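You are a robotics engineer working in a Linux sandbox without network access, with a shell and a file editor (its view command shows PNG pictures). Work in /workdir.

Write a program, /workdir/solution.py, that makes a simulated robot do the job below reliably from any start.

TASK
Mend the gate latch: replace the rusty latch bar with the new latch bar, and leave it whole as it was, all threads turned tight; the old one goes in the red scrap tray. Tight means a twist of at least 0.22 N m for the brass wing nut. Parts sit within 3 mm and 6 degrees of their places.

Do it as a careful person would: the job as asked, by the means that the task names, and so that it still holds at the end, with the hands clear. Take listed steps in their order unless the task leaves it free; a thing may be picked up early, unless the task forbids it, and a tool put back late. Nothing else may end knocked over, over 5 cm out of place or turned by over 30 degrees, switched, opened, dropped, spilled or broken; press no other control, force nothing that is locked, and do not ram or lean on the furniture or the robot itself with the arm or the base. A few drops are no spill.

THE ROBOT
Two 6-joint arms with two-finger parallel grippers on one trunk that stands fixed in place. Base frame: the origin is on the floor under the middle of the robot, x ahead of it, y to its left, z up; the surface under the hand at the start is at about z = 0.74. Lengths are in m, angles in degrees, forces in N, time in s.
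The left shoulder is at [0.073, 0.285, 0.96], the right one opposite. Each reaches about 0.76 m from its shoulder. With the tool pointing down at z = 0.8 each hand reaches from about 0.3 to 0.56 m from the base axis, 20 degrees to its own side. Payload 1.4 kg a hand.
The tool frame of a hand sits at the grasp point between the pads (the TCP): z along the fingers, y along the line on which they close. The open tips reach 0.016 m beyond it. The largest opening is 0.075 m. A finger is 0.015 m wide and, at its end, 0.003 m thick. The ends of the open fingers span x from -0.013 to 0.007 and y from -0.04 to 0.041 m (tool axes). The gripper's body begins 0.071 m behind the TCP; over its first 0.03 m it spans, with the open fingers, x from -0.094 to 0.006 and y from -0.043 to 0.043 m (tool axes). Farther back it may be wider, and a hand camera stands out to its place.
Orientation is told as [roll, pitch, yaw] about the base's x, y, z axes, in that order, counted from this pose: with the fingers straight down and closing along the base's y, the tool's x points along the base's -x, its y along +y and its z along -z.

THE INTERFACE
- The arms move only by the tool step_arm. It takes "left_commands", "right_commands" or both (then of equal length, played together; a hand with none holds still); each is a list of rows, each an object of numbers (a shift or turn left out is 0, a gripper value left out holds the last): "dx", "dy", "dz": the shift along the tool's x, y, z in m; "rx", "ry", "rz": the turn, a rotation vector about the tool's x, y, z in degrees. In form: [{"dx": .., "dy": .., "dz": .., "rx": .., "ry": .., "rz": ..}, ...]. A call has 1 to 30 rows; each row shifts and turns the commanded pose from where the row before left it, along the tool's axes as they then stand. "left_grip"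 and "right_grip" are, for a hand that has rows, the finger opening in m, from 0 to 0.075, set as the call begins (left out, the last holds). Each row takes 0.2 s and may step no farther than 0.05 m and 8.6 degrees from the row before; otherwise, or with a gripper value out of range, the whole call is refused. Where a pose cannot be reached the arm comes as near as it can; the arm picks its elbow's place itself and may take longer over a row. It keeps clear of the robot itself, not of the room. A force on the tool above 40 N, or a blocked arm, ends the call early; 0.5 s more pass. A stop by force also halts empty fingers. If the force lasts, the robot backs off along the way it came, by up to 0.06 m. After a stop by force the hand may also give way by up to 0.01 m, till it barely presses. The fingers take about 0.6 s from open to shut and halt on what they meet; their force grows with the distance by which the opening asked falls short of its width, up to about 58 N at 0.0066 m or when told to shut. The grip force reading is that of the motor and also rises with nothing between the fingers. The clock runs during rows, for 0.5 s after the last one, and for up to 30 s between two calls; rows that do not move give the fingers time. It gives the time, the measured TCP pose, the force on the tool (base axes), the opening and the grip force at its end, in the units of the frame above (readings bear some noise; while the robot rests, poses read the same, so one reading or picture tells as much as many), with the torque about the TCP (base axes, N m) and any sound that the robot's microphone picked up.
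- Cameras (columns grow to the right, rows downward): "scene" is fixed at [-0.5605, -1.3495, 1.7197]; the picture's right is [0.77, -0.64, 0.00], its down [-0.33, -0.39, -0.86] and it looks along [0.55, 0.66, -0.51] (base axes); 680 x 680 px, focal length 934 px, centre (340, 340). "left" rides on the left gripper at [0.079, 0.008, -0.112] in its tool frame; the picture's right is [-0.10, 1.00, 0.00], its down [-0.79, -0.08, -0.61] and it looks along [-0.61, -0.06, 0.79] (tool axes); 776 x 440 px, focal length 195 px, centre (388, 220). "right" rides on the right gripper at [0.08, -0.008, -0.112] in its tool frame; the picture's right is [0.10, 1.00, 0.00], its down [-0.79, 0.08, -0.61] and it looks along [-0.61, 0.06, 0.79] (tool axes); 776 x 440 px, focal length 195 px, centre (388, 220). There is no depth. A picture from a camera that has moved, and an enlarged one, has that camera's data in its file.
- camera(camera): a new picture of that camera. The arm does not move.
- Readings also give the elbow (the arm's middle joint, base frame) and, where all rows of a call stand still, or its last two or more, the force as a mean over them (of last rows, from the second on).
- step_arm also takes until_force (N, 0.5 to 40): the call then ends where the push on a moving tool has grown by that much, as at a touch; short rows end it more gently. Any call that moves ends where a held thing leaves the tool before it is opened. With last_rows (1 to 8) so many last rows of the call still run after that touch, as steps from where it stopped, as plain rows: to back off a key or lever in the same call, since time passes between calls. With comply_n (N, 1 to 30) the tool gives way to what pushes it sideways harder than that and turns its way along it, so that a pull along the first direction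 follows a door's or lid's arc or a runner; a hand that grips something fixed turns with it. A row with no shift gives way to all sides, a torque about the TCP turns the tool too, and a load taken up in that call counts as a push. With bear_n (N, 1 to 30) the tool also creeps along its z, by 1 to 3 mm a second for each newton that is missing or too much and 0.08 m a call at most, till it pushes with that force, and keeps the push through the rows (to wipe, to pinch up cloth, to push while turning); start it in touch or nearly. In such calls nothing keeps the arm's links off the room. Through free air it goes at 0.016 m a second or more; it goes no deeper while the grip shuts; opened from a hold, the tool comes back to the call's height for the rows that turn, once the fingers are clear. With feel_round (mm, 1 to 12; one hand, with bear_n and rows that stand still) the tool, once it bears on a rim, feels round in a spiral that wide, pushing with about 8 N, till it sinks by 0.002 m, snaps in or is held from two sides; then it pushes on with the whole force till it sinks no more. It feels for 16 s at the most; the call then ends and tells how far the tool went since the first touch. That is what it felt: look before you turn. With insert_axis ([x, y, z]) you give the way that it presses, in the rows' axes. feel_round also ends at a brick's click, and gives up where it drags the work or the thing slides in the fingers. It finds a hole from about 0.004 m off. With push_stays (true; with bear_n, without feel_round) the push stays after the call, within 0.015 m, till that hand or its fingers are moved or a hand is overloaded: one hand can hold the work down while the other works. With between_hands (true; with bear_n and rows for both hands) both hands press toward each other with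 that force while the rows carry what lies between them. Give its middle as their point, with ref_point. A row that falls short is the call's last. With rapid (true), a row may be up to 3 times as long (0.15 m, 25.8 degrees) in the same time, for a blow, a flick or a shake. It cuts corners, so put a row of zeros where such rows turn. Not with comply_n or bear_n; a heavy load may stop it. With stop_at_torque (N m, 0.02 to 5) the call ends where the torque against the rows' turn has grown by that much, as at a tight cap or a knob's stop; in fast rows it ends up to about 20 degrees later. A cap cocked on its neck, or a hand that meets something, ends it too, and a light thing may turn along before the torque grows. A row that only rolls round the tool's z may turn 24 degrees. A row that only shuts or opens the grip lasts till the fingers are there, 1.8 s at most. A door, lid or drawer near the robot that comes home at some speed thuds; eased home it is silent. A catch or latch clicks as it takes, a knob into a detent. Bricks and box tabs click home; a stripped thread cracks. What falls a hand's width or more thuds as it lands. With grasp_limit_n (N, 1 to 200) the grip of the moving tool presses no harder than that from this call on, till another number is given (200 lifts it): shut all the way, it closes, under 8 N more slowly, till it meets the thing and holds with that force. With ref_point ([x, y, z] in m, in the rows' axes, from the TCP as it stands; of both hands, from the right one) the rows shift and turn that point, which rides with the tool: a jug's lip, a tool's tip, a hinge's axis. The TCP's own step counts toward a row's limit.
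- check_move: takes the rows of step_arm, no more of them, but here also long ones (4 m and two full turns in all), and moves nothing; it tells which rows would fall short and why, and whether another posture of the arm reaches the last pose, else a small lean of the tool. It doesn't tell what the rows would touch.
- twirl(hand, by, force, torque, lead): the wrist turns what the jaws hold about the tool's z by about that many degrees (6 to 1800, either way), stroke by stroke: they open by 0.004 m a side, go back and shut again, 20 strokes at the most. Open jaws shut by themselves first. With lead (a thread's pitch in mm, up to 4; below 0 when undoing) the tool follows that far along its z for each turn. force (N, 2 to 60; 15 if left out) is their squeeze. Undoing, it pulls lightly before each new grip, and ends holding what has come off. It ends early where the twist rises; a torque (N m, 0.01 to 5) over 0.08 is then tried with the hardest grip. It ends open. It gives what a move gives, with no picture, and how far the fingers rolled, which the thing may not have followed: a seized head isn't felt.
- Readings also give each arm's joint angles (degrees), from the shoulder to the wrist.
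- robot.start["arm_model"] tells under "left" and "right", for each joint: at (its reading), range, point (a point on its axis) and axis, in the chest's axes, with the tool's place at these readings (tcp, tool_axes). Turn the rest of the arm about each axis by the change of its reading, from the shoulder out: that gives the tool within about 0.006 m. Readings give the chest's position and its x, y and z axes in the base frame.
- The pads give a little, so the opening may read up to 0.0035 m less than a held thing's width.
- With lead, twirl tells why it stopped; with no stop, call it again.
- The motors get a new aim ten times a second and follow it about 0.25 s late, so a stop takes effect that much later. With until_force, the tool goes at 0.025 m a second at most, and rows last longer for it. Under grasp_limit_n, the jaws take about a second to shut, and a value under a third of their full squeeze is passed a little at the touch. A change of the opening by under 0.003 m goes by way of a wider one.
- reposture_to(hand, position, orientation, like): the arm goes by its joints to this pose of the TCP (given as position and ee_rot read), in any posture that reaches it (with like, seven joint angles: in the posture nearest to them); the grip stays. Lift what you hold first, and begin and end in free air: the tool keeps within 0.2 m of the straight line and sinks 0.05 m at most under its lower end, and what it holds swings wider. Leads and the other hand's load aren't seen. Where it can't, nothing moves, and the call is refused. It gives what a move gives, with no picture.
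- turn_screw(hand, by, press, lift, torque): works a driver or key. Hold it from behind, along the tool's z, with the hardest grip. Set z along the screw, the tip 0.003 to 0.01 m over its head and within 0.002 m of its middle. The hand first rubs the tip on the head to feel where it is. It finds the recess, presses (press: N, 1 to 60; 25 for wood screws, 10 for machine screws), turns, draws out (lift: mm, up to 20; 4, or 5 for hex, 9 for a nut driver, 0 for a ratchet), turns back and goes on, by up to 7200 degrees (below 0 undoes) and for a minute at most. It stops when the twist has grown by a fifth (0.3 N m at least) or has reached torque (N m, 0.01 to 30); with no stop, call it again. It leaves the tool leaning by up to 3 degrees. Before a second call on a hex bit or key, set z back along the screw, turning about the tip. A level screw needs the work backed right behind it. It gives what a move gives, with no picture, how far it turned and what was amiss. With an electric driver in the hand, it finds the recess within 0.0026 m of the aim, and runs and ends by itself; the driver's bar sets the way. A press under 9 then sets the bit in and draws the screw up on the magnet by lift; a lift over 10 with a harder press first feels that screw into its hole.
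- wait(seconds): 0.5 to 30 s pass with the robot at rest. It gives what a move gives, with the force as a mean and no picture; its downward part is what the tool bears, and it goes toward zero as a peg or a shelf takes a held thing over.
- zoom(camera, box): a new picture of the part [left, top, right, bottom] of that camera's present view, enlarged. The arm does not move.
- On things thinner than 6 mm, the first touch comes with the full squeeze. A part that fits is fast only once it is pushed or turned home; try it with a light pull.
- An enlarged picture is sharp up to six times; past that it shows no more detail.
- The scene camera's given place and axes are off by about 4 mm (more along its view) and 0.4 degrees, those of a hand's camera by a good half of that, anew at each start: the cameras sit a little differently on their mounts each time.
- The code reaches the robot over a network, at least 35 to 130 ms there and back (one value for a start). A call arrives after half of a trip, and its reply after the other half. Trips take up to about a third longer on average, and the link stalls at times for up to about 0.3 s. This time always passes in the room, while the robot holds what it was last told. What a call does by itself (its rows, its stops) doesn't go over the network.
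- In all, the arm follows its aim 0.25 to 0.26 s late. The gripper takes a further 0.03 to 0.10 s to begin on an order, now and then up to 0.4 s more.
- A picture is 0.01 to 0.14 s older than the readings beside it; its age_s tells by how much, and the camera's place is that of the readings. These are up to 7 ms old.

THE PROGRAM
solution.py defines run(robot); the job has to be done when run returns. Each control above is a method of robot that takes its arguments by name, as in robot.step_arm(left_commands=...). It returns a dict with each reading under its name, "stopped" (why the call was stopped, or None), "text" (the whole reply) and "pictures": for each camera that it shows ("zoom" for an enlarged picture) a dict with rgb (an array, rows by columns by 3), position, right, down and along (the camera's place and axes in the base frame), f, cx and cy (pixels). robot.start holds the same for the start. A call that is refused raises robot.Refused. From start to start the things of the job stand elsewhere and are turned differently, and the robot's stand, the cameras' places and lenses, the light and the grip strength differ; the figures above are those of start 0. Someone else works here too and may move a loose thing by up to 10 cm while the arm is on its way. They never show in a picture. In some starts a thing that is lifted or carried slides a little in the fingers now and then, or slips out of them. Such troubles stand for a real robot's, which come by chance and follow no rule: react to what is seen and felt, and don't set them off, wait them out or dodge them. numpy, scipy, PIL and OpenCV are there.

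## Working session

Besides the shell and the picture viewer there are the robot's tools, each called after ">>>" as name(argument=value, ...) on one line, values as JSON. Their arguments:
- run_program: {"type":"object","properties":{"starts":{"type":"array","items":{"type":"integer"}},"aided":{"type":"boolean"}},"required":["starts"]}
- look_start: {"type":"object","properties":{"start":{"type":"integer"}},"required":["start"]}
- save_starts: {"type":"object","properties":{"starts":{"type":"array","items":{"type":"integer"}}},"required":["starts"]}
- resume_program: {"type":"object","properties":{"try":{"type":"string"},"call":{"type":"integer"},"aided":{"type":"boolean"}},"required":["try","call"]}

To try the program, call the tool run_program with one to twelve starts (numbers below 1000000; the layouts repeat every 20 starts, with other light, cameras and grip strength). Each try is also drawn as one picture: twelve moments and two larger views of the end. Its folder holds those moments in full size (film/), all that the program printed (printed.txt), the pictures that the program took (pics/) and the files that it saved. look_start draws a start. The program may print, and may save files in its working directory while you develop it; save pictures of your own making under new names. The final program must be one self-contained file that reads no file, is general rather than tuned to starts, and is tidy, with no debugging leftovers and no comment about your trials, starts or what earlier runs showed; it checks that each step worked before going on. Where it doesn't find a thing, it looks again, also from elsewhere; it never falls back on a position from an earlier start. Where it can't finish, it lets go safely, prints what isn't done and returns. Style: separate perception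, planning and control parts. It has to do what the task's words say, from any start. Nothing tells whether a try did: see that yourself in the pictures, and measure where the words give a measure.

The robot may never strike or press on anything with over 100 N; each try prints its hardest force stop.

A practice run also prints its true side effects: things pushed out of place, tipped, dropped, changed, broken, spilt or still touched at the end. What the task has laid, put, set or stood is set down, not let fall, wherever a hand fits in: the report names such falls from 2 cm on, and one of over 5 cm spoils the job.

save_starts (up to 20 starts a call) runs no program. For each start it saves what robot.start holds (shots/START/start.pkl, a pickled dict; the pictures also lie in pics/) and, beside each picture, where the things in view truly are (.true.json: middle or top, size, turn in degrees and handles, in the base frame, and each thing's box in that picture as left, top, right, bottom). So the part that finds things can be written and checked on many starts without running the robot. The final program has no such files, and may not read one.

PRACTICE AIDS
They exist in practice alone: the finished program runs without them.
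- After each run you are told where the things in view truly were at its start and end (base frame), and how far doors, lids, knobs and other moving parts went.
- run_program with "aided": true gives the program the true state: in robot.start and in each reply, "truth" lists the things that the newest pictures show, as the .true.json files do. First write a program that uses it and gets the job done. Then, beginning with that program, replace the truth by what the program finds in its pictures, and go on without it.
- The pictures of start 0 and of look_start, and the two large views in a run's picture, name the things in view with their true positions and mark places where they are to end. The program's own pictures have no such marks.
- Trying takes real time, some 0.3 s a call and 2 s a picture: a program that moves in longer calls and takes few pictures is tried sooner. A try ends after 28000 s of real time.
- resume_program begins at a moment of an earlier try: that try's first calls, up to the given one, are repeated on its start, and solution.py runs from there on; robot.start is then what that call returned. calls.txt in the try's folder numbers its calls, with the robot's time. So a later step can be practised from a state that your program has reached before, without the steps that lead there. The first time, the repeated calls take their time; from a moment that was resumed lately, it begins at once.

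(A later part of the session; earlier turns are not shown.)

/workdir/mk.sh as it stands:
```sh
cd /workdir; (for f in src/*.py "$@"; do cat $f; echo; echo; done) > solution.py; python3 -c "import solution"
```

```bash
cd /workdir && cat src/g_arm.py src/h_job.py
```

```text
# ======================================================================================
# Control
# ======================================================================================


class Arm:
    """One arm, driven in true poses: it makes up for its readings' errors and its friction."""

    FRICTION = np.array([0.2, 0.6, 0.38, 0.22, 0.17, 0.22]) * DEG
    STIFFNESS = np.array([80.0, 80.0, 80.0, 10.0, 10.0, 10.0])
    PLAY = 0.15 * DEG
    ROW = ("dx", "dy", "dz", "rx", "ry", "rz")

    def __init__(self, robot, side, calibration):
        self.robot, self.side, self.calibration = robot, side, calibration
        start = robot.start
        chest = frame(orthonormal(np.transpose(start["chest axes"])), start["chest position"])
        self.kinematics = Kinematics(start["arm_model"][side], chest)
        self._read(start)
        self.given_mount = inverse(self.read_pose) @ View(start["pictures"][side]).read_pose
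        self.commanded = self.read_pose
        self.play, self.drive, self.sag = np.zeros(6), np.zeros(6), np.zeros(6)
        self.aim = self.pose
        self.held, self.in_hand, self.width = None, None, 0.0

    def _read(self, reply):
        def reading(name):
            return np.array(reply[f"{self.side}_{name}"], float)

        self.read_pose = hand_pose(reading("position"), reading("ee_rot"))
        listed = reading("joint angles")[Kinematics.JOINTS] * DEG
        self.joints, _ = self.kinematics.solve(self.read_pose, listed)
        self.opening = float(reading("opening"))
        self.force, self.torque = reading("wrist_force"), reading("ft_torque")

    @property
    def true_joints(self):
        return self.joints + self.calibration.joint_error(self.side, self.joints, self.play)

    @property
    def pose(self):
        return self.kinematics.chain(self.true_joints)[0]

    @property
    def hold(self):
        """The grasp in which the held part now is."""
        return Grasp(inverse(self.in_hand), self.width)

    @property
    def lag(self):
        """How far the hand is above its aim."""
        return self.pose[2, 3] - self.aim[2, 3]

    def take_on(self, part):
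        self.held, self.in_hand, self.width = part, inverse(self.pose) @ part.pose, self.opening

    def give_up(self):
        self.held, self.in_hand = None, None

    def _to_readings(self, true_joints, play):
        rough = true_joints - self.calibration.joint_error(self.side, true_joints, play)
        return true_joints - self.calibration.joint_error(self.side, rough, play)

    def _lead(self, joints):
        """How far the joints' aims have to lie beyond them, for friction and the load."""
        weight = self.held.kind.weight if self.held else 0.0
        lifting = weight * self.kinematics.forward(joints)[1][:, 2] / self.STIFFNESS
        return self.sag + lifting + self.FRICTION * self.drive

    def _send(self, poses, grip=None):
        """Play commanded poses as one call."""
        rows, commanded = [], self.commanded
        for pose in poses:
            step = to_vector(inverse(commanded) @ pose)
            rows.append(np.r_[step[:3].round(4), (step[3:] / DEG).round(2)])
            commanded = commanded @ from_vector(rows[-1] * [1, 1, 1, DEG, DEG, DEG])
        call = {f"{self.side}_commands": [dict(zip(self.ROW, row.tolist())) for row in rows]}
        if np.any(np.linalg.norm(np.reshape(rows, (-1, 2, 3)), axis=2) > (0.049, 8.5)):
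            call["rapid"] = True
        if grip is not None:
            call[f"{self.side}_grip"] = float(grip)
        try:
            before, reply = self.joints, self.robot.step_arm(**call)
        except self.robot.Refused as refusal:
            self.aim = self.pose
            raise Trouble(f"the {self.side} arm refused to move: {refusal}") from refusal
        self._read(reply)
        self.commanded = commanded
        self.play = np.clip(self.play + (self.joints - before) / self.PLAY, -1, 1)
        if self.held:
            self.held.pose = self.pose @ self.in_hand
        short = reply["stopped"] or "out of reach" in reply["text"]
        if short:
            self.commanded, self.aim = self.read_pose, self.pose
        if self.held and (self.opening < 0.3 * self.width or "left the tool" in reply["text"]):
            name, self.aim = self.held.name, self.pose
            self.give_up()
            raise Trouble(f"the {name} has slipped out of the fingers")
        if short:
            raise Trouble(f"the {self.side} arm fell short: {reply['stopped'] or 'out of reach'}")

    def follow(self, poses, grip=None):
        """Run through true poses, one a row."""
        path, reached = self.kinematics.solve(np.array([self.aim] + poses))
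        if not reached.all():
            raise Trouble(f"the {self.side} arm cannot reach that far")
        play, commands = self.play, []
        for step, joints in zip(np.diff(path, axis=0), path[1:]):
            play = np.clip(play + step / self.PLAY, -1, 1)
            self.drive = np.clip(self.drive + step / self.PLAY, -1, 1)
            commands.append(self._to_readings(joints, play) + self._lead(joints))
        self.aim, commanded = poses[-1], self.kinematics.chain(np.array(commands))[0]
        for first in range(0, len(commanded), 30):
            self._send(commanded[first:first + 30], grip)
        if len(poses) > 3:
            self.play = play

    def move(self, goals, grip=None, stride=0.03, swing=7.0):
        """Go along straight lines through free air, and learn how the joints sag."""
        self.follow(interpolate([self.aim] + goals, stride, swing), grip)
        aims, _ = self.kinematics.solve(self.commanded, self.joints)
        self.sag += 0.15 * np.clip(aims - self.joints - self._lead(self.joints), -DEG, DEG)

    def settle(self, goal, tolerance, points=((0.0, 0.0, 0.0),), tries=5):
        """Nudge the joints against their friction till some points of the tool are at goal."""
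        def miss():
            gaps = (apply(goal, points) - apply(self.pose, points)) * [1, 1, 0.6]
            return np.linalg.norm(gaps, axis=1).max()

        target, _ = self.kinematics.solve(goal, self.true_joints)
        self.aim, urge, last = goal, np.zeros(6), np.zeros(6)
        for _ in range(tries):
            if miss() < tolerance:
                break
            error = np.clip(target - self.true_joints, -2 * DEG, 2 * DEG)
            urge = np.clip(urge + 0.6 * error * (last != 0), -DEG, DEG)
            self.drive, last = np.tanh(error / self.PLAY), error
            aims = self.joints + error + urge + self._lead(self.joints)
            self._send([self.kinematics.chain(aims)[0]])
        return miss()

    def grip(self, opening):
        self._send([self.commanded], opening)
class Worker:
    """Looking, taking and putting, with one arm at a time."""

    WIDE_OPEN = 0.075

    def __init__(self, robot):
        self.scene = Scene(robot)
        self.arms = {side: Arm(robot, side, self.scene.calibration) for side in Calibration.SIDES}
        self.planner = Planner(self.scene, self.arms)
        self.resting = set()
        self.lost = {self.scene.board}

    def travel(self, arm, goal, grip=None):
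        """Bring a hand to a pose by a free way, after the other has made room."""
        for other in self.arms.values():
            if other is not arm:
                self.rest(other)
        self.resting.discard(arm)
        self.planner.active = arm
        self._go(arm, goal, grip)

    def rest(self, arm):
        if arm not in self.resting:
            self._go(arm, Planner.RESTS[arm.side])
            self.resting.add(arm)

    def _go(self, arm, goal, grip=None):
        change, way = difference(goal, arm.aim), []
        if np.linalg.norm(change[:2]) > 0.012 or np.linalg.norm(change[3:]) > 8 * DEG:
            opening = grip or arm.opening
            way, _ = self.planner.route(arm, arm.aim, goal, opening, arm.held, arm.in_hand)
        if arm.held:
            arm.move(way + [goal], stride=0.015, swing=6)
        else:
            arm.move(way + [goal], grip, stride=0.035, swing=12)

    def look(self, arm, wide=False):
        """A picture, by which the arm is corrected if it is over the board."""
        scene = self.scene
        view = scene.picture(arm, wide)
        offset = np.abs(apply(inverse(scene.board.pose), arm.pose[:3, 3])[:2])
        if np.all(offset < (0.2, 0.13)) and not scene.align(arm, view):
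            if np.all(offset < (0.15, 0.055)):
                self.lost.add(scene.board)
                raise Trouble("the latch board is not where it was")
        return view

    def overlook(self, point, arms=None, yaw=0.0, height=0.9):
        arm, pose = self.planner.vantage(point, arms, yaw, height)
        self.travel(arm, pose, self.WIDE_OPEN)
        return arm

    def find_board(self):
        """Look from high up for the board, and for the leaflet that stands behind it."""
        scene, arm, best = self.scene, self.arms["right"], 0.65
        for lookout in [None] * (scene.board.pose is None) + Planner.LOOKOUTS:
            if lookout is not None:
                self.travel(arm, lookout, self.WIDE_OPEN)
            view = scene.picture(arm, wide=True)
            if (scene.board not in self.lost or scene.glimpse_board(view)) and scene.align(arm, view):
                self.lost.discard(scene.board)
                behind = shift(0.2) @ scene.board.pose
                best = max(best, scene.seek(view, scene.leaflet, behind, 0.2, best))
                if best > Scene.SURE:
                    break
        if scene.board in self.lost:
            raise Trouble("the latch board is nowhere to be seen")

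    def find(self, thing):
        """Search for a thing where it was, from several sides, and then all over the table."""
        scene, best = self.scene, 0.0
        if thing is scene.board:
            return self.find_board()
        near = [] if thing.pose is None else [(thing.middle, yaw) for yaw in (0, 70, -70)]
        anywhere = [(scene.board.middle + (x, y, 0), 0)
                    for x in (0, 0.12, -0.1) for y in (0, -0.3, 0.27, -0.15, 0.14)]
        for count, (point, yaw) in enumerate(near + anywhere, 1):
            arm = self.overlook(point, yaw=yaw)
            for wide in (False, True):
                view, least = self.look(arm, wide), max(best, Scene.LIKELY)
                best = max(best, scene.seek(view, thing, shift(*point), 0.15 + 0.15 * wide, least))
                if best > Scene.SURE or (best and wide and count >= len(near)):
                    return self.lost.discard(thing)
        raise Trouble(f"the {thing.name} is nowhere to be seen")

    def hover(self, arm, part, grasp, opening):
        """Go over a part and measure it. Tells whether it lies much as it was thought to."""
        thought = part.pose
        self.travel(arm, raised(thought @ grasp.pose, Planner.HOVER), opening)
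        if not self.scene.measure(self.look(arm), part):
            raise Trouble(f"the {part.name} is not where it was")
        return apart(thought, part.pose, part.kind.solid.extremes) < 3 * part.kind.coarseness * MM

    def close_in(self, arm, part, grasp):
        """Lower the open fingers round a part that has just been measured, and shut them."""
        goal = part.pose @ grasp.pose
        arm.move([raised(goal, 22 * MM), goal], stride=0.008)
        if arm.lag > 5 * MM or not self.scene.measure(self.look(arm), part, spread(1.5, 1, 1, 2)):
            raise Trouble(f"the {part.name} is not between the fingers")
        arm.settle(part.pose @ grasp.pose, 1.0 * MM, tries=3)
        self.shut(arm, part, grasp)

    def shut(self, arm, part, grasp):
        arm.grip(0.0)
        if not max(1 * MM, grasp.width - 4.5 * MM) < arm.opening < grasp.width + 2.5 * MM:
            raise Trouble(f"the fingers have not got the {part.name}")

    def grab(self, part, targets, arms=None, grasps=None):
        """Grip a part so that it can go to one of the targets(part), and return the plan.

        Where no one grasp serves, the part is first moved to a better place."""
        def onward():
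            return self.planner.transfer(part, targets(part), arms, grasps)

        for _ in range(5):
            plan = direct = onward()
            if not direct:
                relays = self.planner.relay_spots(part, onward)
                plan = self.planner.transfer(part, relays)
            if not plan:
                raise Trouble(f"no arm has room to take the {part.name}")
            if self.hover(plan.arm, part, plan.grasp, plan.grasp.opening):
                self.close_in(plan.arm, part, plan.grasp)
                plan.arm.take_on(part)
                if direct:
                    return plan
                self.lift(plan.arm)
                self.put(plan.arm, relays)
        raise Trouble(f"the {part.name} does not stay put")

    def lift(self, arm):
        """Raise the held part, straight off the studs if it is among them."""
        part = arm.held
        lowest = apply(part.pose, part.kind.solid.extremes)[:, 2].min() - TABLE
        top = raised(arm.aim, 12 * MM + max(0.0, STUD_TOP - lowest) * (lowest > WOOD + 5 * MM))
        for goal in interpolate([arm.aim, top], 0.02):
            arm.follow(interpolate([arm.aim, goal], 0.005))
            if arm.lag < -8 * MM:
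                raise Trouble(f"the {part.name} is caught")
        self.check_hold(arm)

    def check_hold(self, arm):
        """Measure how the held part sits in the fingers."""
        part, view = arm.held, self.look(arm)
        if not any(self.scene.measure(view, part, sigma, arm.pose @ arm.in_hand)
                   for sigma in (spread(1.5, 1.5, 2, 2), spread(4, 4, 6, 5), spread(6, 6, 15, 8))):
            raise Trouble(f"the {part.name} has shifted in the fingers")
        arm.in_hand = inverse(arm.pose) @ part.pose

    def bring(self, arm, targets, height):
        """Carry the held part to so high over the best of some targets, and return that."""
        plan = self.planner.transfer(arm.held, targets, [arm], [arm.hold])
        if not plan:
            raise Trouble(f"there is no room to put the {arm.held.name} down")
        self.travel(arm, raised(plan.target @ arm.hold.pose, height))
        return plan.target

    def press_down(self, arm, goal, farthest=16):
        """Lower the hand to goal, and on till what it holds bears on something."""
        for depth in np.arange(3, farthest, 2) * MM:
            arm.follow(interpolate([arm.aim, raised(goal, -depth)], 0.003))
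            if arm.lag > 2.2 * MM:
                return
        raise Trouble(f"the {arm.held.name} has not touched down")

    def let_go(self, arm, opening=None):
        """Open the fingers where they are and draw them up."""
        arm.give_up()
        arm.follow([arm.pose])
        arm.grip(opening or min(self.WIDE_OPEN, arm.opening + 13 * MM))
        arm.move([raised(arm.aim, np.clip(0.9 - arm.aim[2, 3], 0, Planner.HOVER))], stride=0.01)

    def put(self, arm, targets):
        """Set the held part down at the best of some targets, and see how it lies."""
        part, target = arm.held, self.bring(arm, targets, 12 * MM)
        with contextlib.suppress(Trouble):
            self.check_hold(arm)
        self.press_down(arm, target @ arm.hold.pose)
        self.let_go(arm)
        view = self.look(arm)
        if not (self.scene.measure(view, part) or self.scene.seek(view, part, shift(*part.middle), 0.05)):
            raise Trouble(f"the {part.name} does not lie where it was put")

    def move_part(self, part, targets):
        arm = self.grab(part, targets).arm
        self.lift(arm)
        self.put(arm, targets(part))

    def over_seat(self, arm, height, yaw=0.0, aside=(0.0, 0.0)):
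        """The tool's pose that has the held part so high over its seat."""
        return self.scene.seat(arm.held) @ planar(*aside, height, yaw) @ arm.hold.pose

    def need_room(self, arm, poses):
        if self.planner.room(arm, poses, arm.opening, arm.held).min() < -0.2:
            raise Trouble(f"the {arm.held.name} sits too far askew in the fingers")

    def thread_on(self, arm, sink, yaw=0.0):
        """Bring the held part's holes onto their studs, till it has sunk so far below their tops."""
        part, scene = arm.held, self.scene
        mouth, holes = STUD_TOP - part.seat[2, 3], np.array(part.kind.holes) * MM
        self.need_room(arm, [self.over_seat(arm, mouth + 10 * MM, yaw)])
        self.travel(arm, self.over_seat(arm, mouth + 10 * MM, yaw))
        self.check_hold(arm)
        for aside in np.r_[np.zeros((2, 2)), circle(0.9 * MM, count=4), circle(1.6 * MM, count=5)]:
            way = [self.over_seat(arm, mouth + height * MM, yaw, aside) for height in (4, 2)]
            self.need_room(arm, way)
            arm.move(way, stride=0.004)
            self.check_hold(arm)
            above, *down = (self.over_seat(arm, mouth + height * MM, yaw, aside)
                            for height in (1.5, 0, -1, -2, -3.5, -5))
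            arm.settle(above, 0.5 * MM, apply(arm.in_hand, holes))
            arm.follow(down)
            self.check_hold(arm)
            if scene.on_stud(part) and apply(scene.from_seat(part), holes)[:, 2].max() < mouth - sink:
                return
        raise Trouble(f"the {part.name} does not go onto its stud")

    def recover(self):
        """Set down whatever a hand still holds, let go and back off."""
        for arm in set(self.arms.values()) - self.resting:
            with contextlib.suppress(Trouble):
                if arm.held and not self.scene.on_stud(arm.held):
                    self.put(arm, self.planner.free_spots(arm.held))
                    continue
            with contextlib.suppress(Trouble):
                if arm.held:
                    self.press_down(arm, arm.aim, farthest=200)
            with contextlib.suppress(Trouble):
                self.let_go(arm)
```

```bash
cd /workdir && cat src/i_job.py dev.py
```

```text
class NutWorker(Worker):
    """Undoing and tightening wing nuts, stroke by stroke."""

    FREE_HEIGHT = TABLE + STUD_TOP - 3 * MM
    TWIST = 0.38
    TWIST_AT_A_SLIP = 0.27
    TWIST_PER_DEGREE = 0.021
    MOST_TURNS = 10

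    def __init__(self, robot):
        super().__init__(robot)
        self.tight = set()

    def plan_turning(self, nut):
        plan = self.planner.turning(nut)
        if not plan:
            raise Trouble(f"no arm has room to turn the {nut.name}")
        return plan

    def regrip(self, nut, plan, undoing):
        """The grasp on a nut that leaves the longest stroke, and the hand's yaw for it."""
        wings = yaw_of(self.scene.from_seat(nut))
        if undoing:
            yaw = plan.low + (wings + 90 - plan.low) % plan.period
        else:
            yaw = plan.high - (plan.high - wings - 90) % plan.period
        return nut_grasp(yaw - wings, plan.lean), yaw

    def swing(self, nut, plan, yaws, heights, grip=None):
        """Turn the hand round a nut's stud between two yaws and two heights over the seat."""
        steps = np.linspace(*np.transpose([yaws, heights]), int(abs(yaws[1] - yaws[0]) / 15) + 2)
        plan.arm.follow([raised(self.scene.seat(nut), height) @ nut_grasp(yaw, plan.lean).pose
                         for yaw, height in steps[1:]], grip)

    def stroke(self, nut, plan, start, end, press=0.0):
        """Turn the gripped nut along its thread."""
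        rise, height = PITCH * (end - start) / 360, self.scene.from_seat(nut)[2, 3] - press
        self.swing(nut, plan, (start, end), (height, height + rise))
        nut.pose = nut.pose @ planar(0, 0, rise, end - start)

    def centre_on_stud(self, nut, height):
        nut.pose = self.scene.seat(nut) @ planar(0, 0, height, yaw_of(self.scene.from_seat(nut)))

    def measure_on_stud(self, arm, nut):
        """Measure a nut on its stud and return its height over the seat."""
        scene, view = self.scene, self.look(arm)
        expected = scene.from_seat(nut)[2, 3]
        if not scene.measure(view, nut, spread(0.7, 1, 1.5, 8)):
            raise Trouble(f"the {nut.name} is not as it was left")
        self.centre_on_stud(nut, (expected + scene.from_seat(nut)[2, 3]) / 2)
        return scene.from_seat(nut)[2, 3]

    def grip_on_stud(self, nut, plan, undoing):
        """Come down on a nut that is on its stud and grip it. Returns the hand's yaw."""
        grasp, yaw = self.regrip(nut, plan, undoing)
        before = yaw_of(nut.pose)
        if not self.hover(plan.arm, nut, grasp, Planner.ROUND_THE_WINGS):
            raise Trouble(f"the {nut.name} has moved")
        self.close_in(plan.arm, nut, grasp)
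        self.centre_on_stud(nut, self.scene.from_seat(nut)[2, 3])
        return yaw + wrap(yaw_of(nut.pose) - before)

    def grip_anew(self, nut, plan, yaw, undoing):
        """Open, swing back and grip the nut again. Returns the hand's yaw."""
        arm, height = plan.arm, self.scene.from_seat(nut)[2, 3]
        self.swing(nut, plan, (yaw, yaw), (height, height), Planner.ROUND_THE_WINGS)
        grasp, start = self.regrip(nut, plan, undoing)
        self.swing(nut, plan, (yaw, start), (height, height))
        before = yaw_of(nut.pose)
        self.measure_on_stud(arm, nut)
        change = wrap(yaw_of(nut.pose) - before)
        if abs(change) > 2:
            arm.move([nut.pose @ grasp.pose])
        arm.settle(nut.pose @ grasp.pose, 1.5 * MM, tries=2)
        self.shut(arm, nut, grasp)
        return start + change

    def comes_off(self, arm, nut):
        """Pull lightly on a gripped nut near the top of its stud. If it follows, keep it."""
        aim, before, resting = arm.aim, arm.pose[2, 3], nut.pose
        arm.take_on(nut)
        arm.follow([raised(aim, before - aim[2, 3] + lift * MM) for lift in (2.5, 5)])
        if arm.pose[2, 3] - before > 2.8 * MM:
            return True
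        arm.follow([aim])
        arm.give_up()
        nut.pose = resting
        return False

    def unscrew(self, nut):
        """Undo a nut and lay it aside."""
        plan = self.plan_turning(nut)
        arm, yaw = plan.arm, self.grip_on_stud(nut, plan, undoing=True)
        self.tight.discard(nut)
        for _ in range(self.MOST_TURNS * 360 // plan.period):
            self.stroke(nut, plan, yaw, plan.high)
            if nut.pose[2, 3] > self.FREE_HEIGHT and self.comes_off(arm, nut):
                self.lift(arm)
                return self.put(arm, self.planner.free_spots(nut))
            yaw = self.grip_anew(nut, plan, plan.high, undoing=True)
        raise Trouble(f"the {nut.name} does not come off")

    def fetch(self, nut, plan):
        """Pick a nut up in a grasp that serves for turning it."""
        def on_its_stud(_):
            return [(self.scene.seat(nut) @ planar(0, 0, 12 * MM, plan.high - yaw), 0.0) for yaw in yaws]

        yaws = range(0, 360, 90)
        self.grab(nut, on_its_stud, [plan.arm], [nut_grasp(yaw, plan.lean) for yaw in yaws])
        self.lift(plan.arm)

    def start_thread(self, nut, plan):
        """Turn the held nut onto its stud, pressing lightly, till it holds against a pull."""
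        arm, scene, span = plan.arm, self.scene, plan.high - plan.low - 4
        for _ in range(3):
            yaw = plan.low + span - hand_angles(arm.hold.pose)[2]
            self.thread_on(arm, 0.5 * MM, yaw)
            height = scene.from_seat(nut)[2, 3]
            way = [self.over_seat(arm, height - 3 * MM - PITCH * angle / 360, yaw - angle)
                   for angle in np.linspace(0, span, int(span / 8) + 2)]
            self.need_room(arm, way)
            arm.follow(way)
            if not self.comes_off(arm, nut):
                return self.centre_on_stud(nut, height - PITCH * span / 360)
        raise Trouble(f"the {nut.name} does not catch its thread")

    def turn_home(self, nut, plan, yaw, drags):
        """One stroke, in short steps once the nut is nearly down. Tells whether it got tight.

        drags collects what the wrist reads while the nut runs free."""
        twists = [0.15]
        while yaw > plan.low + 1:
            free_run = (self.scene.from_seat(nut)[2, 3] - 0.8 * MM) / PITCH * 360
            angle = max(free_run, (self.TWIST + 0.08 - max(twists[-1], 0.0)) / self.TWIST_PER_DEGREE)
            start, yaw = yaw, max(plan.low, yaw - angle)
            self.stroke(nut, plan, start, yaw, press=1 * MM)
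            if free_run > 360:
                drags.append(plan.arm.torque[2])
                continue
            twists.append(plan.arm.torque[2] - max(0.05, np.median(drags)))
            if twists[-1] > self.TWIST or min(twists[-3:]) > self.TWIST_AT_A_SLIP:
                return True
        return False

    def screw_tight(self, nut):
        """Put a nut on and turn it till the twist is well over what counts as tight."""
        plan, drags = self.plan_turning(nut), [0.1]
        arm, yaw = plan.arm, None
        if self.scene.on_stud(nut):
            yaw = self.grip_on_stud(nut, plan, undoing=False)
            self.comes_off(arm, nut)
        else:
            self.fetch(nut, plan)
        if arm.held:
            self.start_thread(nut, plan)
            yaw = self.grip_anew(nut, plan, plan.low, undoing=False)
        for _ in range(self.MOST_TURNS * 360 // plan.period):
            if self.turn_home(nut, plan, yaw, drags):
                self.tight.add(nut)
                self.let_go(arm, Planner.ROUND_THE_WINGS)
                if self.measure_on_stud(arm, nut) > 2 * MM:
                    self.unscrew(nut)
                return
            yaw = self.grip_anew(nut, plan, plan.low, undoing=False)
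        raise Trouble(f"the {nut.name} does not get tight")


class Mender(NutWorker):
    """The job: it always does next what the places of the parts show to be missing."""

    ATTEMPTS = 7

    def __init__(self, robot):
        super().__init__(robot)
        self.surveyed, self.unchecked = False, set()

    def survey(self, board):
        """Let each arm learn its errors from several views of the board, and look round."""
        scene = self.scene
        for side, thing, end in (("left", scene.tray, -0.12), ("right", scene.new_bar, 0.1)):
            arm = self.arms[side]
            for yaw, height, share in ((0, 0.92, 1), (60, 0.87, 0.6), (-60, 0.87, 0.8), (0, 0.95, 1)):
                self.overlook(apply(board.pose, (end * share, 0, 0)), [arm], yaw, height)
                self.look(arm)
            view = self.look(arm, wide=True)
            if scene.leaflet.pose is not None:
                scene.seek(view, scene.leaflet, scene.leaflet.pose, 0.04, Scene.SURE)
            if scene.seek(view, thing, arm.pose, 0.4) < Scene.SURE:
                self.lost.add(thing)
        self.surveyed = True

    def set_upright(self, part):
        self.move_part(part, self.planner.righting_spots)

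    def lay_aside(self, part):
        self.move_part(part, self.planner.free_spots)

    def scrap(self, bar):
        """Lay the bar in the tray, which is looked for before the bar is taken and on arrival."""
        scene, spots = self.scene, self.planner.tray_spots
        self.find(scene.tray)
        if scene.in_tray(bar):
            return
        arm = self.grab(bar, spots).arm
        self.lift(arm)
        self.bring(arm, spots(bar), 45 * MM)
        self.check_hold(arm)
        if not scene.seek(self.look(arm, wide=True), scene.tray, scene.tray.pose, 0.15, 0.6):
            raise Trouble("the scrap tray is not where it was")
        self.bring(arm, spots(bar), 40 * MM)
        self.put(arm, spots(bar))

    def fit(self, part):
        """Lay a part over its studs and down on its seat, or straighten it there."""
        def seats(_):
            return [(scene.seat(part) @ turn(z=yaw), 2.0 * bool(yaw))
                    for yaw in range(0, 360, part.kind.symmetry)]

        scene, symmetry = self.scene, part.kind.symmetry
        plan = self.grab(part, seats)
        arm, yaw = plan.arm, yaw_of(inverse(scene.seat(part)) @ plan.target)
        part.pose = part.pose @ turn(z=-symmetry * round(yaw / symmetry))
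        arm.take_on(part)
        if not scene.on_stud(part) or apart(part.pose, scene.seat(part), part.kind.solid.extremes) > 0.025:
            self.lift(arm)
            self.thread_on(arm, 2 * MM)
        arm.follow(interpolate([arm.aim, self.over_seat(arm, 1.5 * MM)], 0.003))
        self.check_hold(arm)
        self.press_down(arm, self.over_seat(arm, 0.0))
        self.let_go(arm)
        self.unchecked |= {part, scene.new_bar}
        if not scene.measure(self.look(arm), part):
            raise Trouble(f"the {part.name} does not lie where it was put")

    def fasten(self, nut):
        self.unchecked |= {nut, self.scene.new_bar, self.scene.rosette, self.scene.strap}
        self.screw_tight(nut)

    def inspect(self, part):
        """Measure a fitted part once more."""
        arm = self.overlook(part.middle, height=0.865)
        self.unchecked.discard(part)
        if not self.scene.measure(self.look(arm), part):
            raise Trouble(f"the {part.name} is not as it was left")

    def steps(self):
        """What is still to be done, in its order."""
        scene = self.scene
        fittings = [scene.new_bar, scene.rosette, scene.strap]
        yield from ((self.find, thing) for thing in [scene.board, scene.tray] + scene.parts
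                    if thing in self.lost)
        if not self.surveyed:
            yield self.survey, scene.board
        scrapped = scene.in_tray(scene.rusty_bar)
        yield from ((self.set_upright, part) for part in scene.parts[scrapped:]
                    if tilt_of(part.pose) > 45)
        if not scrapped:
            for part in scene.nuts + [scene.strap, scene.rosette]:
                if part.kind is NUT and scene.on_stud(part):
                    yield self.unscrew, part
                if not self.planner.lies_aside(part):
                    yield self.lay_aside, part
            yield self.scrap, scene.rusty_bar
        if not self.tight:
            yield from ((self.fit, part) for part in fittings if not scene.seated(part))
            if scene.new_bar in self.unchecked:
                yield self.inspect, scene.new_bar
        yield from ((self.fasten, nut) for nut in scene.nuts if nut not in self.tight)
        yield from ((self.inspect, part) for part in fittings if part in self.unchecked)

    def shortcomings(self):
        scene = self.scene
        if not self.surveyed or scene.tray.pose is None or scene.new_bar.pose is None:
            return ["the job is not begun"]
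        return (["the rusty bar is not in the scrap tray"] * (not scene.in_tray(scene.rusty_bar))
                + [f"the {part.name} is not in its place" for part in scene.parts[1:]
                   if part in self.lost or not scene.seated(part)]
                + [f"the {nut.name} is not tight" for nut in scene.nuts if nut not in self.tight])

    def mend(self):
        attempts = collections.Counter()
        while (step := next(self.steps(), None)) and attempts[step] < self.ATTEMPTS:
            action, thing = step
            attempts[step] += action != self.find
            try:
                action(thing)
            except Trouble as trouble:
                print(f"Setback: {trouble}.")
                attempts[step] += self.ATTEMPTS / 2 * (action == self.find)
                self.recover()
                self.lost.add(thing)
        for arm in self.arms.values():
            with contextlib.suppress(Trouble):
                self.rest(arm)
        missing = self.shortcomings()
        print(f"Not done: {'; '.join(missing)}." if missing else "The gate latch is mended.")


def run(robot):
    Mender(robot).mend()
import pickle as _pk, time as _time, traceback as _tb
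np.set_printoptions(suppress=True, linewidth=170, precision=1)
U = np.array([1e3] * 3 + [1 / DEG] * 3)
_out = open('trace.txt', 'w') if __name__ != 'solution' or not __import__('os').path.exists('mk.sh') else open('/dev/null', 'w')
class Spy:
    me = None
    def __init__(s, robot):
        s.r, s.start, s.Refused, s.log, s.n, s.clock, s.pics = robot, robot.start, robot.Refused, [], 0, 0, 0
        Spy.me = s; s.last = robot.start; s.notes = []
    def __getattr__(s, name):
        def call(**kw):
            o = getattr(s.r, name)(**kw); s.n += 1; s.last = o; s.pics += name in ('zoom', 'camera')
            s.clock = o.get('clock', s.clock)
            s.log.append((name, kw, {k: v for k, v in o.items() if k != 'pictures'}))
            if name in ('step_arm', 'twirl', 'wait'):
                ex = [l for l in o['text'].split('\n') if not l.startswith(('left_', 'right_', 'chest', 'clock', 'left joints', 'right joints'))]
                if ex: note('!!', ex)
            return o
        return call
def say(*a):
    s = Spy.me
    print(f'[{s.n} {s.clock:.0f}s]' if s else '', *a, file=_out, flush=True)
def note(*a):
    say(*a)
    if Spy.me: Spy.me.notes.append(f'[{Spy.me.n}] ' + ' '.join(map(str, a)))
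def hook(cls, name, after=None, before=None):
    if not hasattr(cls, name): return
    f = getattr(cls, name)
    def g(*a, **k):
        if before: before(*a, **k)
        r = f(*a, **k)
        if after: after(r, *a, **k)
        return r
    setattr(cls, name, g)
TN = {'rusty bar': 'rusty latch bar', 'new bar': 'new latch bar', 'rosette': 'iron rosette', 'strap': 'guide strap', 'scrap tray': 'red scrap tray', 'leaflet': 'gate latch leaflet', 'latch board': 'latch board'}
def terr(sc, th):
    T = Spy.me.last.get('truth') if Spy.me else None
    if not T or th.pose is None: return ''
    c = apply(th.pose, (th.kind.solid.points.min(0) + th.kind.solid.points.max(0)) / 2)
    ts = [t for t in T if t['name'] == TN.get(th.name, 'brass wing nut') and 'centre' in t]
    if not ts: return ''
    t = min(ts, key=lambda t: np.linalg.norm(c - t['centre']))
    return f"err{(c - t['centre']) * 1e3} yaw{wrap(yaw_of(th.pose) - t['yaw'], 90):.1f} tilt{t['tilt']}"
def rel(sc, th):
    if th.pose is None: return None
    p = sc.from_seat(th) if th.seat is not None else th.pose
    return np.r_[p[:3, 3] * 1e3, tilt_of(p), yaw_of(p)]
_last = []
hook(Scene, '_judge', lambda r, *a, **k: _last.append((round(r.support, 2), r.count)))
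def _m(tag):
    def f(r, sc, view, th, *a, **k):
        say(' ', tag, th.name, r, sorted(_last)[::-1][:3], rel(sc, th), terr(sc, th)); _last.clear()
    return f
hook(Scene, 'measure', _m('measure')); hook(Scene, 'seek', _m('seek'))
_upd = []
hook(Calibration, 'update', lambda r, c, p, fit, **k: _upd.append(f'{fit.support:.2f}/{fit.count}/{r}'))
def _al(r, sc, arm, view):
    say('  align', arm.side, r, _upd, rel(sc, sc.board), terr(sc, sc.board)); _upd.clear()
hook(Scene, 'align', _al)
hook(Arm, '_send', lambda r, a, poses, grip=None, **k: say('   arm', a.side[0], len(poses), 'at', np.r_[a.pose[:3, 3] * 1e3, hand_angles(a.pose)], 'off', difference(a.pose, a.aim) * U, f'o{a.opening * 1e3:.1f}', 'F', a.force, f'T{a.torque[2]:.2f}'))
for _n in ('survey', 'unscrew', 'screw_tight', 'lay_aside', 'scrap', 'fit', 'recover', 'start_thread', 'find', 'take', 'put', 'thread_on', 'rest', 'press_down', 'let_go', 'inspect', 'set_upright', 'relay', 'straighten'):
    hook(Mender, _n, before=lambda s, *a, _n=_n, **k: say('==', _n, *[getattr(x, 'name', getattr(x, 'side', '')) for x in a]))
hook(Mender, 'comes_off', lambda r, *a: say('  comes_off', r))
hook(Planner, 'turning', lambda r, *a, **k: say('  turning', r.arm.side, r.lean, r.period, f'{r.low:.0f} {r.high:.0f} c{r.cost:.1f}'))
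hook(Planner, 'transfer', lambda r, s, part, *a, **k: say('  transfer', r.arm.side, hand_angles(part.pose @ r.grasp), hand_angles(r.target @ r.grasp), f'c{r.cost:.1f}'))
hook(Trouble, '__init__', before=lambda s, *a: note('TROUBLE', *a))
def go(m):
    m.mend()
def run(robot):
    spy = Spy(robot); t0 = _time.process_time()
    try:
        go(Mender(spy))
    except Exception:
        print(_tb.format_exc()[-700:])
    _pk.dump(spy.log, open('log.pkl', 'wb'))
    print('\n'.join(spy.notes)[-600:]); print(f'calls {spy.n} pics {spy.pics} clock {spy.clock} cpu {_time.process_time() - t0:.0f}')
```

```bash
cd /workdir; cat replay.py sn.py util.py t15.py t16.py par.sh tr.sh sub.py; ls runs
```

```text
# replay.py RUN : rerun the run's own solution on its log, and save snaps.pkl
import sys,glob,pickle,importlib.util,numpy as np
from util import load
d='runs/'+sys.argv[1]
sp=importlib.util.spec_from_file_location('solution',d+'/solution.py'); S=importlib.util.module_from_spec(sp); sys.modules['solution']=S; sp.loader.exec_module(S)
log=pickle.load(open(d+'/log.pkl','rb')); pics=[p for p in sorted(glob.glob(d+'/pics/*.png'),key=lambda p:int(p.split('/')[-1].split('_')[0])) if '/000_' not in p]
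st=pickle.load(open(f"shots/{int(d.split('start')[1])}/start.pkl",'rb'))
class R:
    start=st; Refused=KeyError; i=0; k=0
    def __getattr__(s,n):
        def f(**kw):
            name,_,o=log[s.i]; assert name==n,(s.i,name,n); s.i+=1; o=dict(o)
            if n in('zoom','camera'): o['pictures']={('zoom' if n=='zoom' else kw['camera']):load(pics[s.k])}; s.k+=1
            return o
        return f
r=R(); snaps=[]
def snap(tag):
    def f(sc,view,th,*a,**k): snaps.append(dict(tag=tag,n=r.i,pic=r.k,name=th.name,pose=view.pose,blinds=[b[1] for b in view.blinds],white=view.white,things={t.name:t.pose for t in sc.parts+[sc.board,sc.tray,sc.leaflet]},args=a,truth=log[r.i-1][2].get('truth')))
    return f
def aft(res,sc,view,th,*a,**k): snaps[-1].update(ok=res,after=th.pose)
S.hook(S.Scene,'measure',aft,snap('measure')); S.hook(S.Scene,'seek',aft,snap('seek'))
try: S.Mender(r).mend()
except Exception as e: print(repr(e))
print(r.i,len(log),len(snaps)); pickle.dump(snaps,open(d+'/snaps.pkl','wb'))
import glob,pickle,sys,time
from solution import *
from util import load,stack,hs
np.set_printoptions(suppress=True, linewidth=200, precision=1)
def snaps(run):
    d=glob.glob('runs/'+run)[0]; pics=[p for p in sorted(glob.glob(d+'/pics/*.png'),key=lambda p:int(p.split('/')[-1].split('_')[0])) if '/000_' not in p]
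    L=pickle.load(open(d+'/snaps.pkl','rb'))
    for s in L: s['file']=pics[s['pic']-1]
    return L
_st=pickle.load(open('shots/0/start.pkl','rb'))
def restore(s):
    class R: start=_st
    sc=Scene(R); T={t.name:t for t in sc.parts+[sc.board,sc.tray,sc.leaflet]}
    for n,p in s['things'].items(): T[n].pose=p
    v=View(load(s['file']),s['white']); v.pose=s['pose']; v.blinds=list(zip([FINGERS[-1],FINGERS[1],PALM],s['blinds'],[.8*MM,.8*MM,0]))
    return sc,v,T[s['name']]
def draw(v,items,box=None,k=1):
    im=cv2.resize((255*(v.rgb/255)**.75).astype(np.uint8),None,fx=k,fy=k,interpolation=cv2.INTER_CUBIC); tc=inverse(v.pose); 
    for (so,p),c in zip(items,[(0,255,0),(255,0,255),(0,255,255),(255,255,0)]*9):
        q=apply(tc@p,so.points[so.visible_edges(inverse(tc@p)[:3,3])]); px=(v.project(q)+.5)*k
        for u,w in px[v.shows(q)].astype(int): cv2.circle(im,(int(u),int(w)),1 if k>1 else 0,c,-1)
    if box is not None:
        c=((v.project(apply(tc,box[0]))+.5)*k).astype(int); r=box[1]*k; im=np.pad(im,((r,r),(r,r),(0,0))); c=np.clip(c,0,np.array(im.shape[1::-1])-2*r); im=im[c[1]:c[1]+2*r,c[0]:c[0]+2*r]
    return im
import json, numpy as np, cv2, pickle
from PIL import Image
def load(path):
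    p={k:(np.array(v) if isinstance(v,list) else v) for k,v in json.load(open(path[:-4]+'.json')).items()}
    p['rgb']=np.array(Image.open(path).convert('RGB')); return p
def proj(p,X):
    d=np.array(X)-p['position']; z=d@p['along']
    return np.stack([p['cx']+p['f']*(d@p['right'])/z,p['cy']+p['f']*(d@p['down'])/z],-1)
def rect(p,o,ex,ey,xr,yr,s,grid=10):
    xs=np.arange(xr[0],xr[1],1/s);ys=np.arange(yr[1],yr[0],-1/s)
    X,Y=np.meshgrid(xs,ys)
    uv=proj(p,np.array(o)+X[...,None]*ex/1000+Y[...,None]*ey/1000).astype(np.float32)-.5
    im=cv2.remap(p['rgb'],uv[...,0],uv[...,1],cv2.INTER_CUBIC); im=(255*(im/255.)**.7).astype(np.uint8); g=im.copy()
    for x in range(-300,300,grid):
        if xr[0]<=x<xr[1]:
            c=int((x-xr[0])*s);cv2.line(g,(c,0),(c,9999),(0,255,255));cv2.putText(im,str(x),(c+1,10),0,.35,(0,0,255));cv2.putText(g,str(x),(c+1,10),0,.35,(0,0,255))
        if yr[0]<x<=yr[1]:
            r=int((yr[1]-x)*s);cv2.line(g,(0,r),(9999,r),(0,255,255));cv2.putText(im,str(x),(0,r-1),0,.35,(0,0,255));cv2.putText(g,str(x),(0,r-1),0,.35,(0,0,255))
    return cv2.addWeighted(im,.7,g,.3,0)
def axes(yaw):
    a=np.radians(yaw);return np.array([np.cos(a),np.sin(a),0]),np.array([-np.sin(a),np.cos(a),0])
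def stack(ims,out='/workdir/pics/m.png'):
    w=max(i.shape[1] for i in ims)
    Image.fromarray(np.vstack([np.pad(i,((0,0),(0,w-i.shape[1]),(0,0))) for i in ims])).save(out)
def hs(ims):
    h=max(i.shape[0] for i in ims)
    return np.hstack([np.pad(i,((0,h-i.shape[0]),(0,0),(0,0))) for i in ims])
def truth(s):
    th={}
    for c in ['scene','right','left']:
        for t in json.load(open(f'/workdir/shots/{s%20}/pics/000_{c}.true.json'))['things']:
            if 'centre' in t: th[t['name']]=t
    return th
import pickle,time,sys
from solution import *
from util import truth
np.set_printoptions(suppress=True, linewidth=200, precision=1)
for s in map(int,sys.argv[1:]):
    st=pickle.load(open(f'shots/{s}/start.pkl','rb')); T=truth(s)
    class R: start=st
    sc=Scene(R); a=Arm(R,'right',sc.calibration); v=sc.prepare(a,st['pictures']['right']); t=time.time()
    P=lambda n,dx=0,dy=0:planar(*T[n]['centre'][:2],TABLE,T[n]['yaw']+dy)@shift(dx)
    B=P('latch board'); sc.glimpse_board(v); e=lambda A,B:np.r_[(A-B)[:2,3]*1e3,wrap(yaw_of(A)-yaw_of(B))]
    print(s,e(sc.board.pose,B),f'{time.time()-t:.1f}s',end=' '); t=time.time(); ok=sc.align(a,v); print(ok,e(sc.board.pose,B),f'{time.time()-t:.1f}s',end=' ')
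    J=Scene._judge; sup=[]
    sc._judge=lambda *k:(lambda f:(sup.append(f.support),f)[1])(J(sc,*k))
    for th,Q,near,r in((sc.leaflet,P('gate latch leaflet'),shift(.2)@sc.board.pose,.2),(sc.tray,P('red scrap tray',0,90),sc.board.pose,.5),(sc.new_bar,P('new latch bar',-.115),sc.board.pose,.5)):
        t=time.time(); sup.clear()
        print('|',e(B@inverse(sc.board.pose)@th.pose,Q) if sc.seek(v,th,near,r,.3) else None,f'{max(sup+[0]):.2f} {time.time()-t:.1f}s',end=' ')
    print()
import pickle,time,sys
from solution import *
from util import truth
np.set_printoptions(suppress=True, linewidth=200, precision=0)
def setup(s):
    st=pickle.load(open(f'shots/{s%20}/start.pkl','rb')); T=truth(s)
    class R: start=st
    m=Mender(R); sc=m.scene
    P=lambda n,dx=0,dy=0:planar(*T[n]['centre'][:2],TABLE,T[n]['yaw']+dy)@shift(dx)
    sc.board.pose=P('latch board'); sc.leaflet.pose=P('gate latch leaflet'); sc.tray.pose=P('red scrap tray',0,90)
    for p in sc.parts: p.pose=sc.seat(p)
    sc.new_bar.pose=P('new latch bar',-.115); return m
def plan(m):
    sc=m.scene; pl=m.planner
    def tr(p,tg,arms=None,gr=None):
        t=pl.transfer(p,tg,arms,gr); pl.active=t.arm; a,b=hand_angles(p.pose@t.grasp),hand_angles(t.target@t.grasp)
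        if p.kind is NUT: print(f'>{(inverse(sc.board.pose)@t.target)[:2,3]*1e3}c{t.cost:.1f}',end=' ')
        else:
            w,r=pl.route(t.arm,p.pose@t.grasp,t.target@t.grasp,t.width,p,inverse(t.grasp))
            print(f'|{p.name[:3]} {t.arm.side[0]}{a[1]:.0f} y{a[2]:.0f}>{b[2]:.0f} c{t.cost:.1f}'+(f' r{r:.1f}' if r<.8 else '')+('*' if len(w)>2 else ''),end='')
        p.pose=t.target
    try:
        for n in sc.nuts:
            t=pl.turning(n); pl.active=t.arm; print(f'|{t.arm.side[0]}{t.lean} /{t.period} c{t.cost:.1f}',end=''); n.pose=raised(n.pose,.02); t.arm.held=n
            tr(n,pl.parking_places(n),[t.arm],pl.grasps(NUT,[t.lean])[1:2]); t.arm.held=None
        for p in(sc.strap,sc.rosette): tr(p,pl.parking_places(p))
        tr(sc.rusty_bar,pl.tray_places()); tr(sc.new_bar,[(sc.seat(sc.new_bar),0)])
    except Trouble as e: print('FAIL',e,end='')
if __name__=='__main__':
  for s in map(int,sys.argv[1:]):
    t0=time.time(); print(s,end=''); plan(setup(s)); print(f' {time.time()-t0:.0f}s')
export OMP_NUM_THREADS=1 OPENBLAS_NUM_THREADS=1; python3 $1 0 1 2 3 4 5 6 7 8 9 > /tmp/a 2>&1 & python3 $1 10 11 12 13 14 15 16 17 18 19 >/tmp/b 2>&1; wait; cat /tmp/a /tmp/b
# tr.sh RUN_START FROM TO [grep-v]
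awk -v a=$2 -v b=$3 '{n=substr($1,2)+0} n>=a && n<=b' runs/$1/trace.txt | grep -vE "${4:-^$}" | tr -s ' ' | sed 's/\[ /[/g; s/ \]/]/g'
def sub(f,*pairs):
    s=open(f).read()
    for a,b in zip(pairs[::2],pairs[1::2]):
        assert s.count(a)==1,(f,s.count(a),a); s=s.replace(a,b)
    open(f,'w').write(s)
def cut(f,a,b,new):
    s=open(f).read(); i=s.index(a); j=s.index(b,i+1) if b else len(s); open(f,'w').write(s[:i]+new+s[j:])
002_start13
002_start16
002_start2
003_start2
004_start10
004_start11
004_start4
004_start6
005_start10
006_start10
006_start5
007_start17
007_start6
008_start13
008_start17
008_start6
008_start7
009_start0
009_start1
009_start6
```

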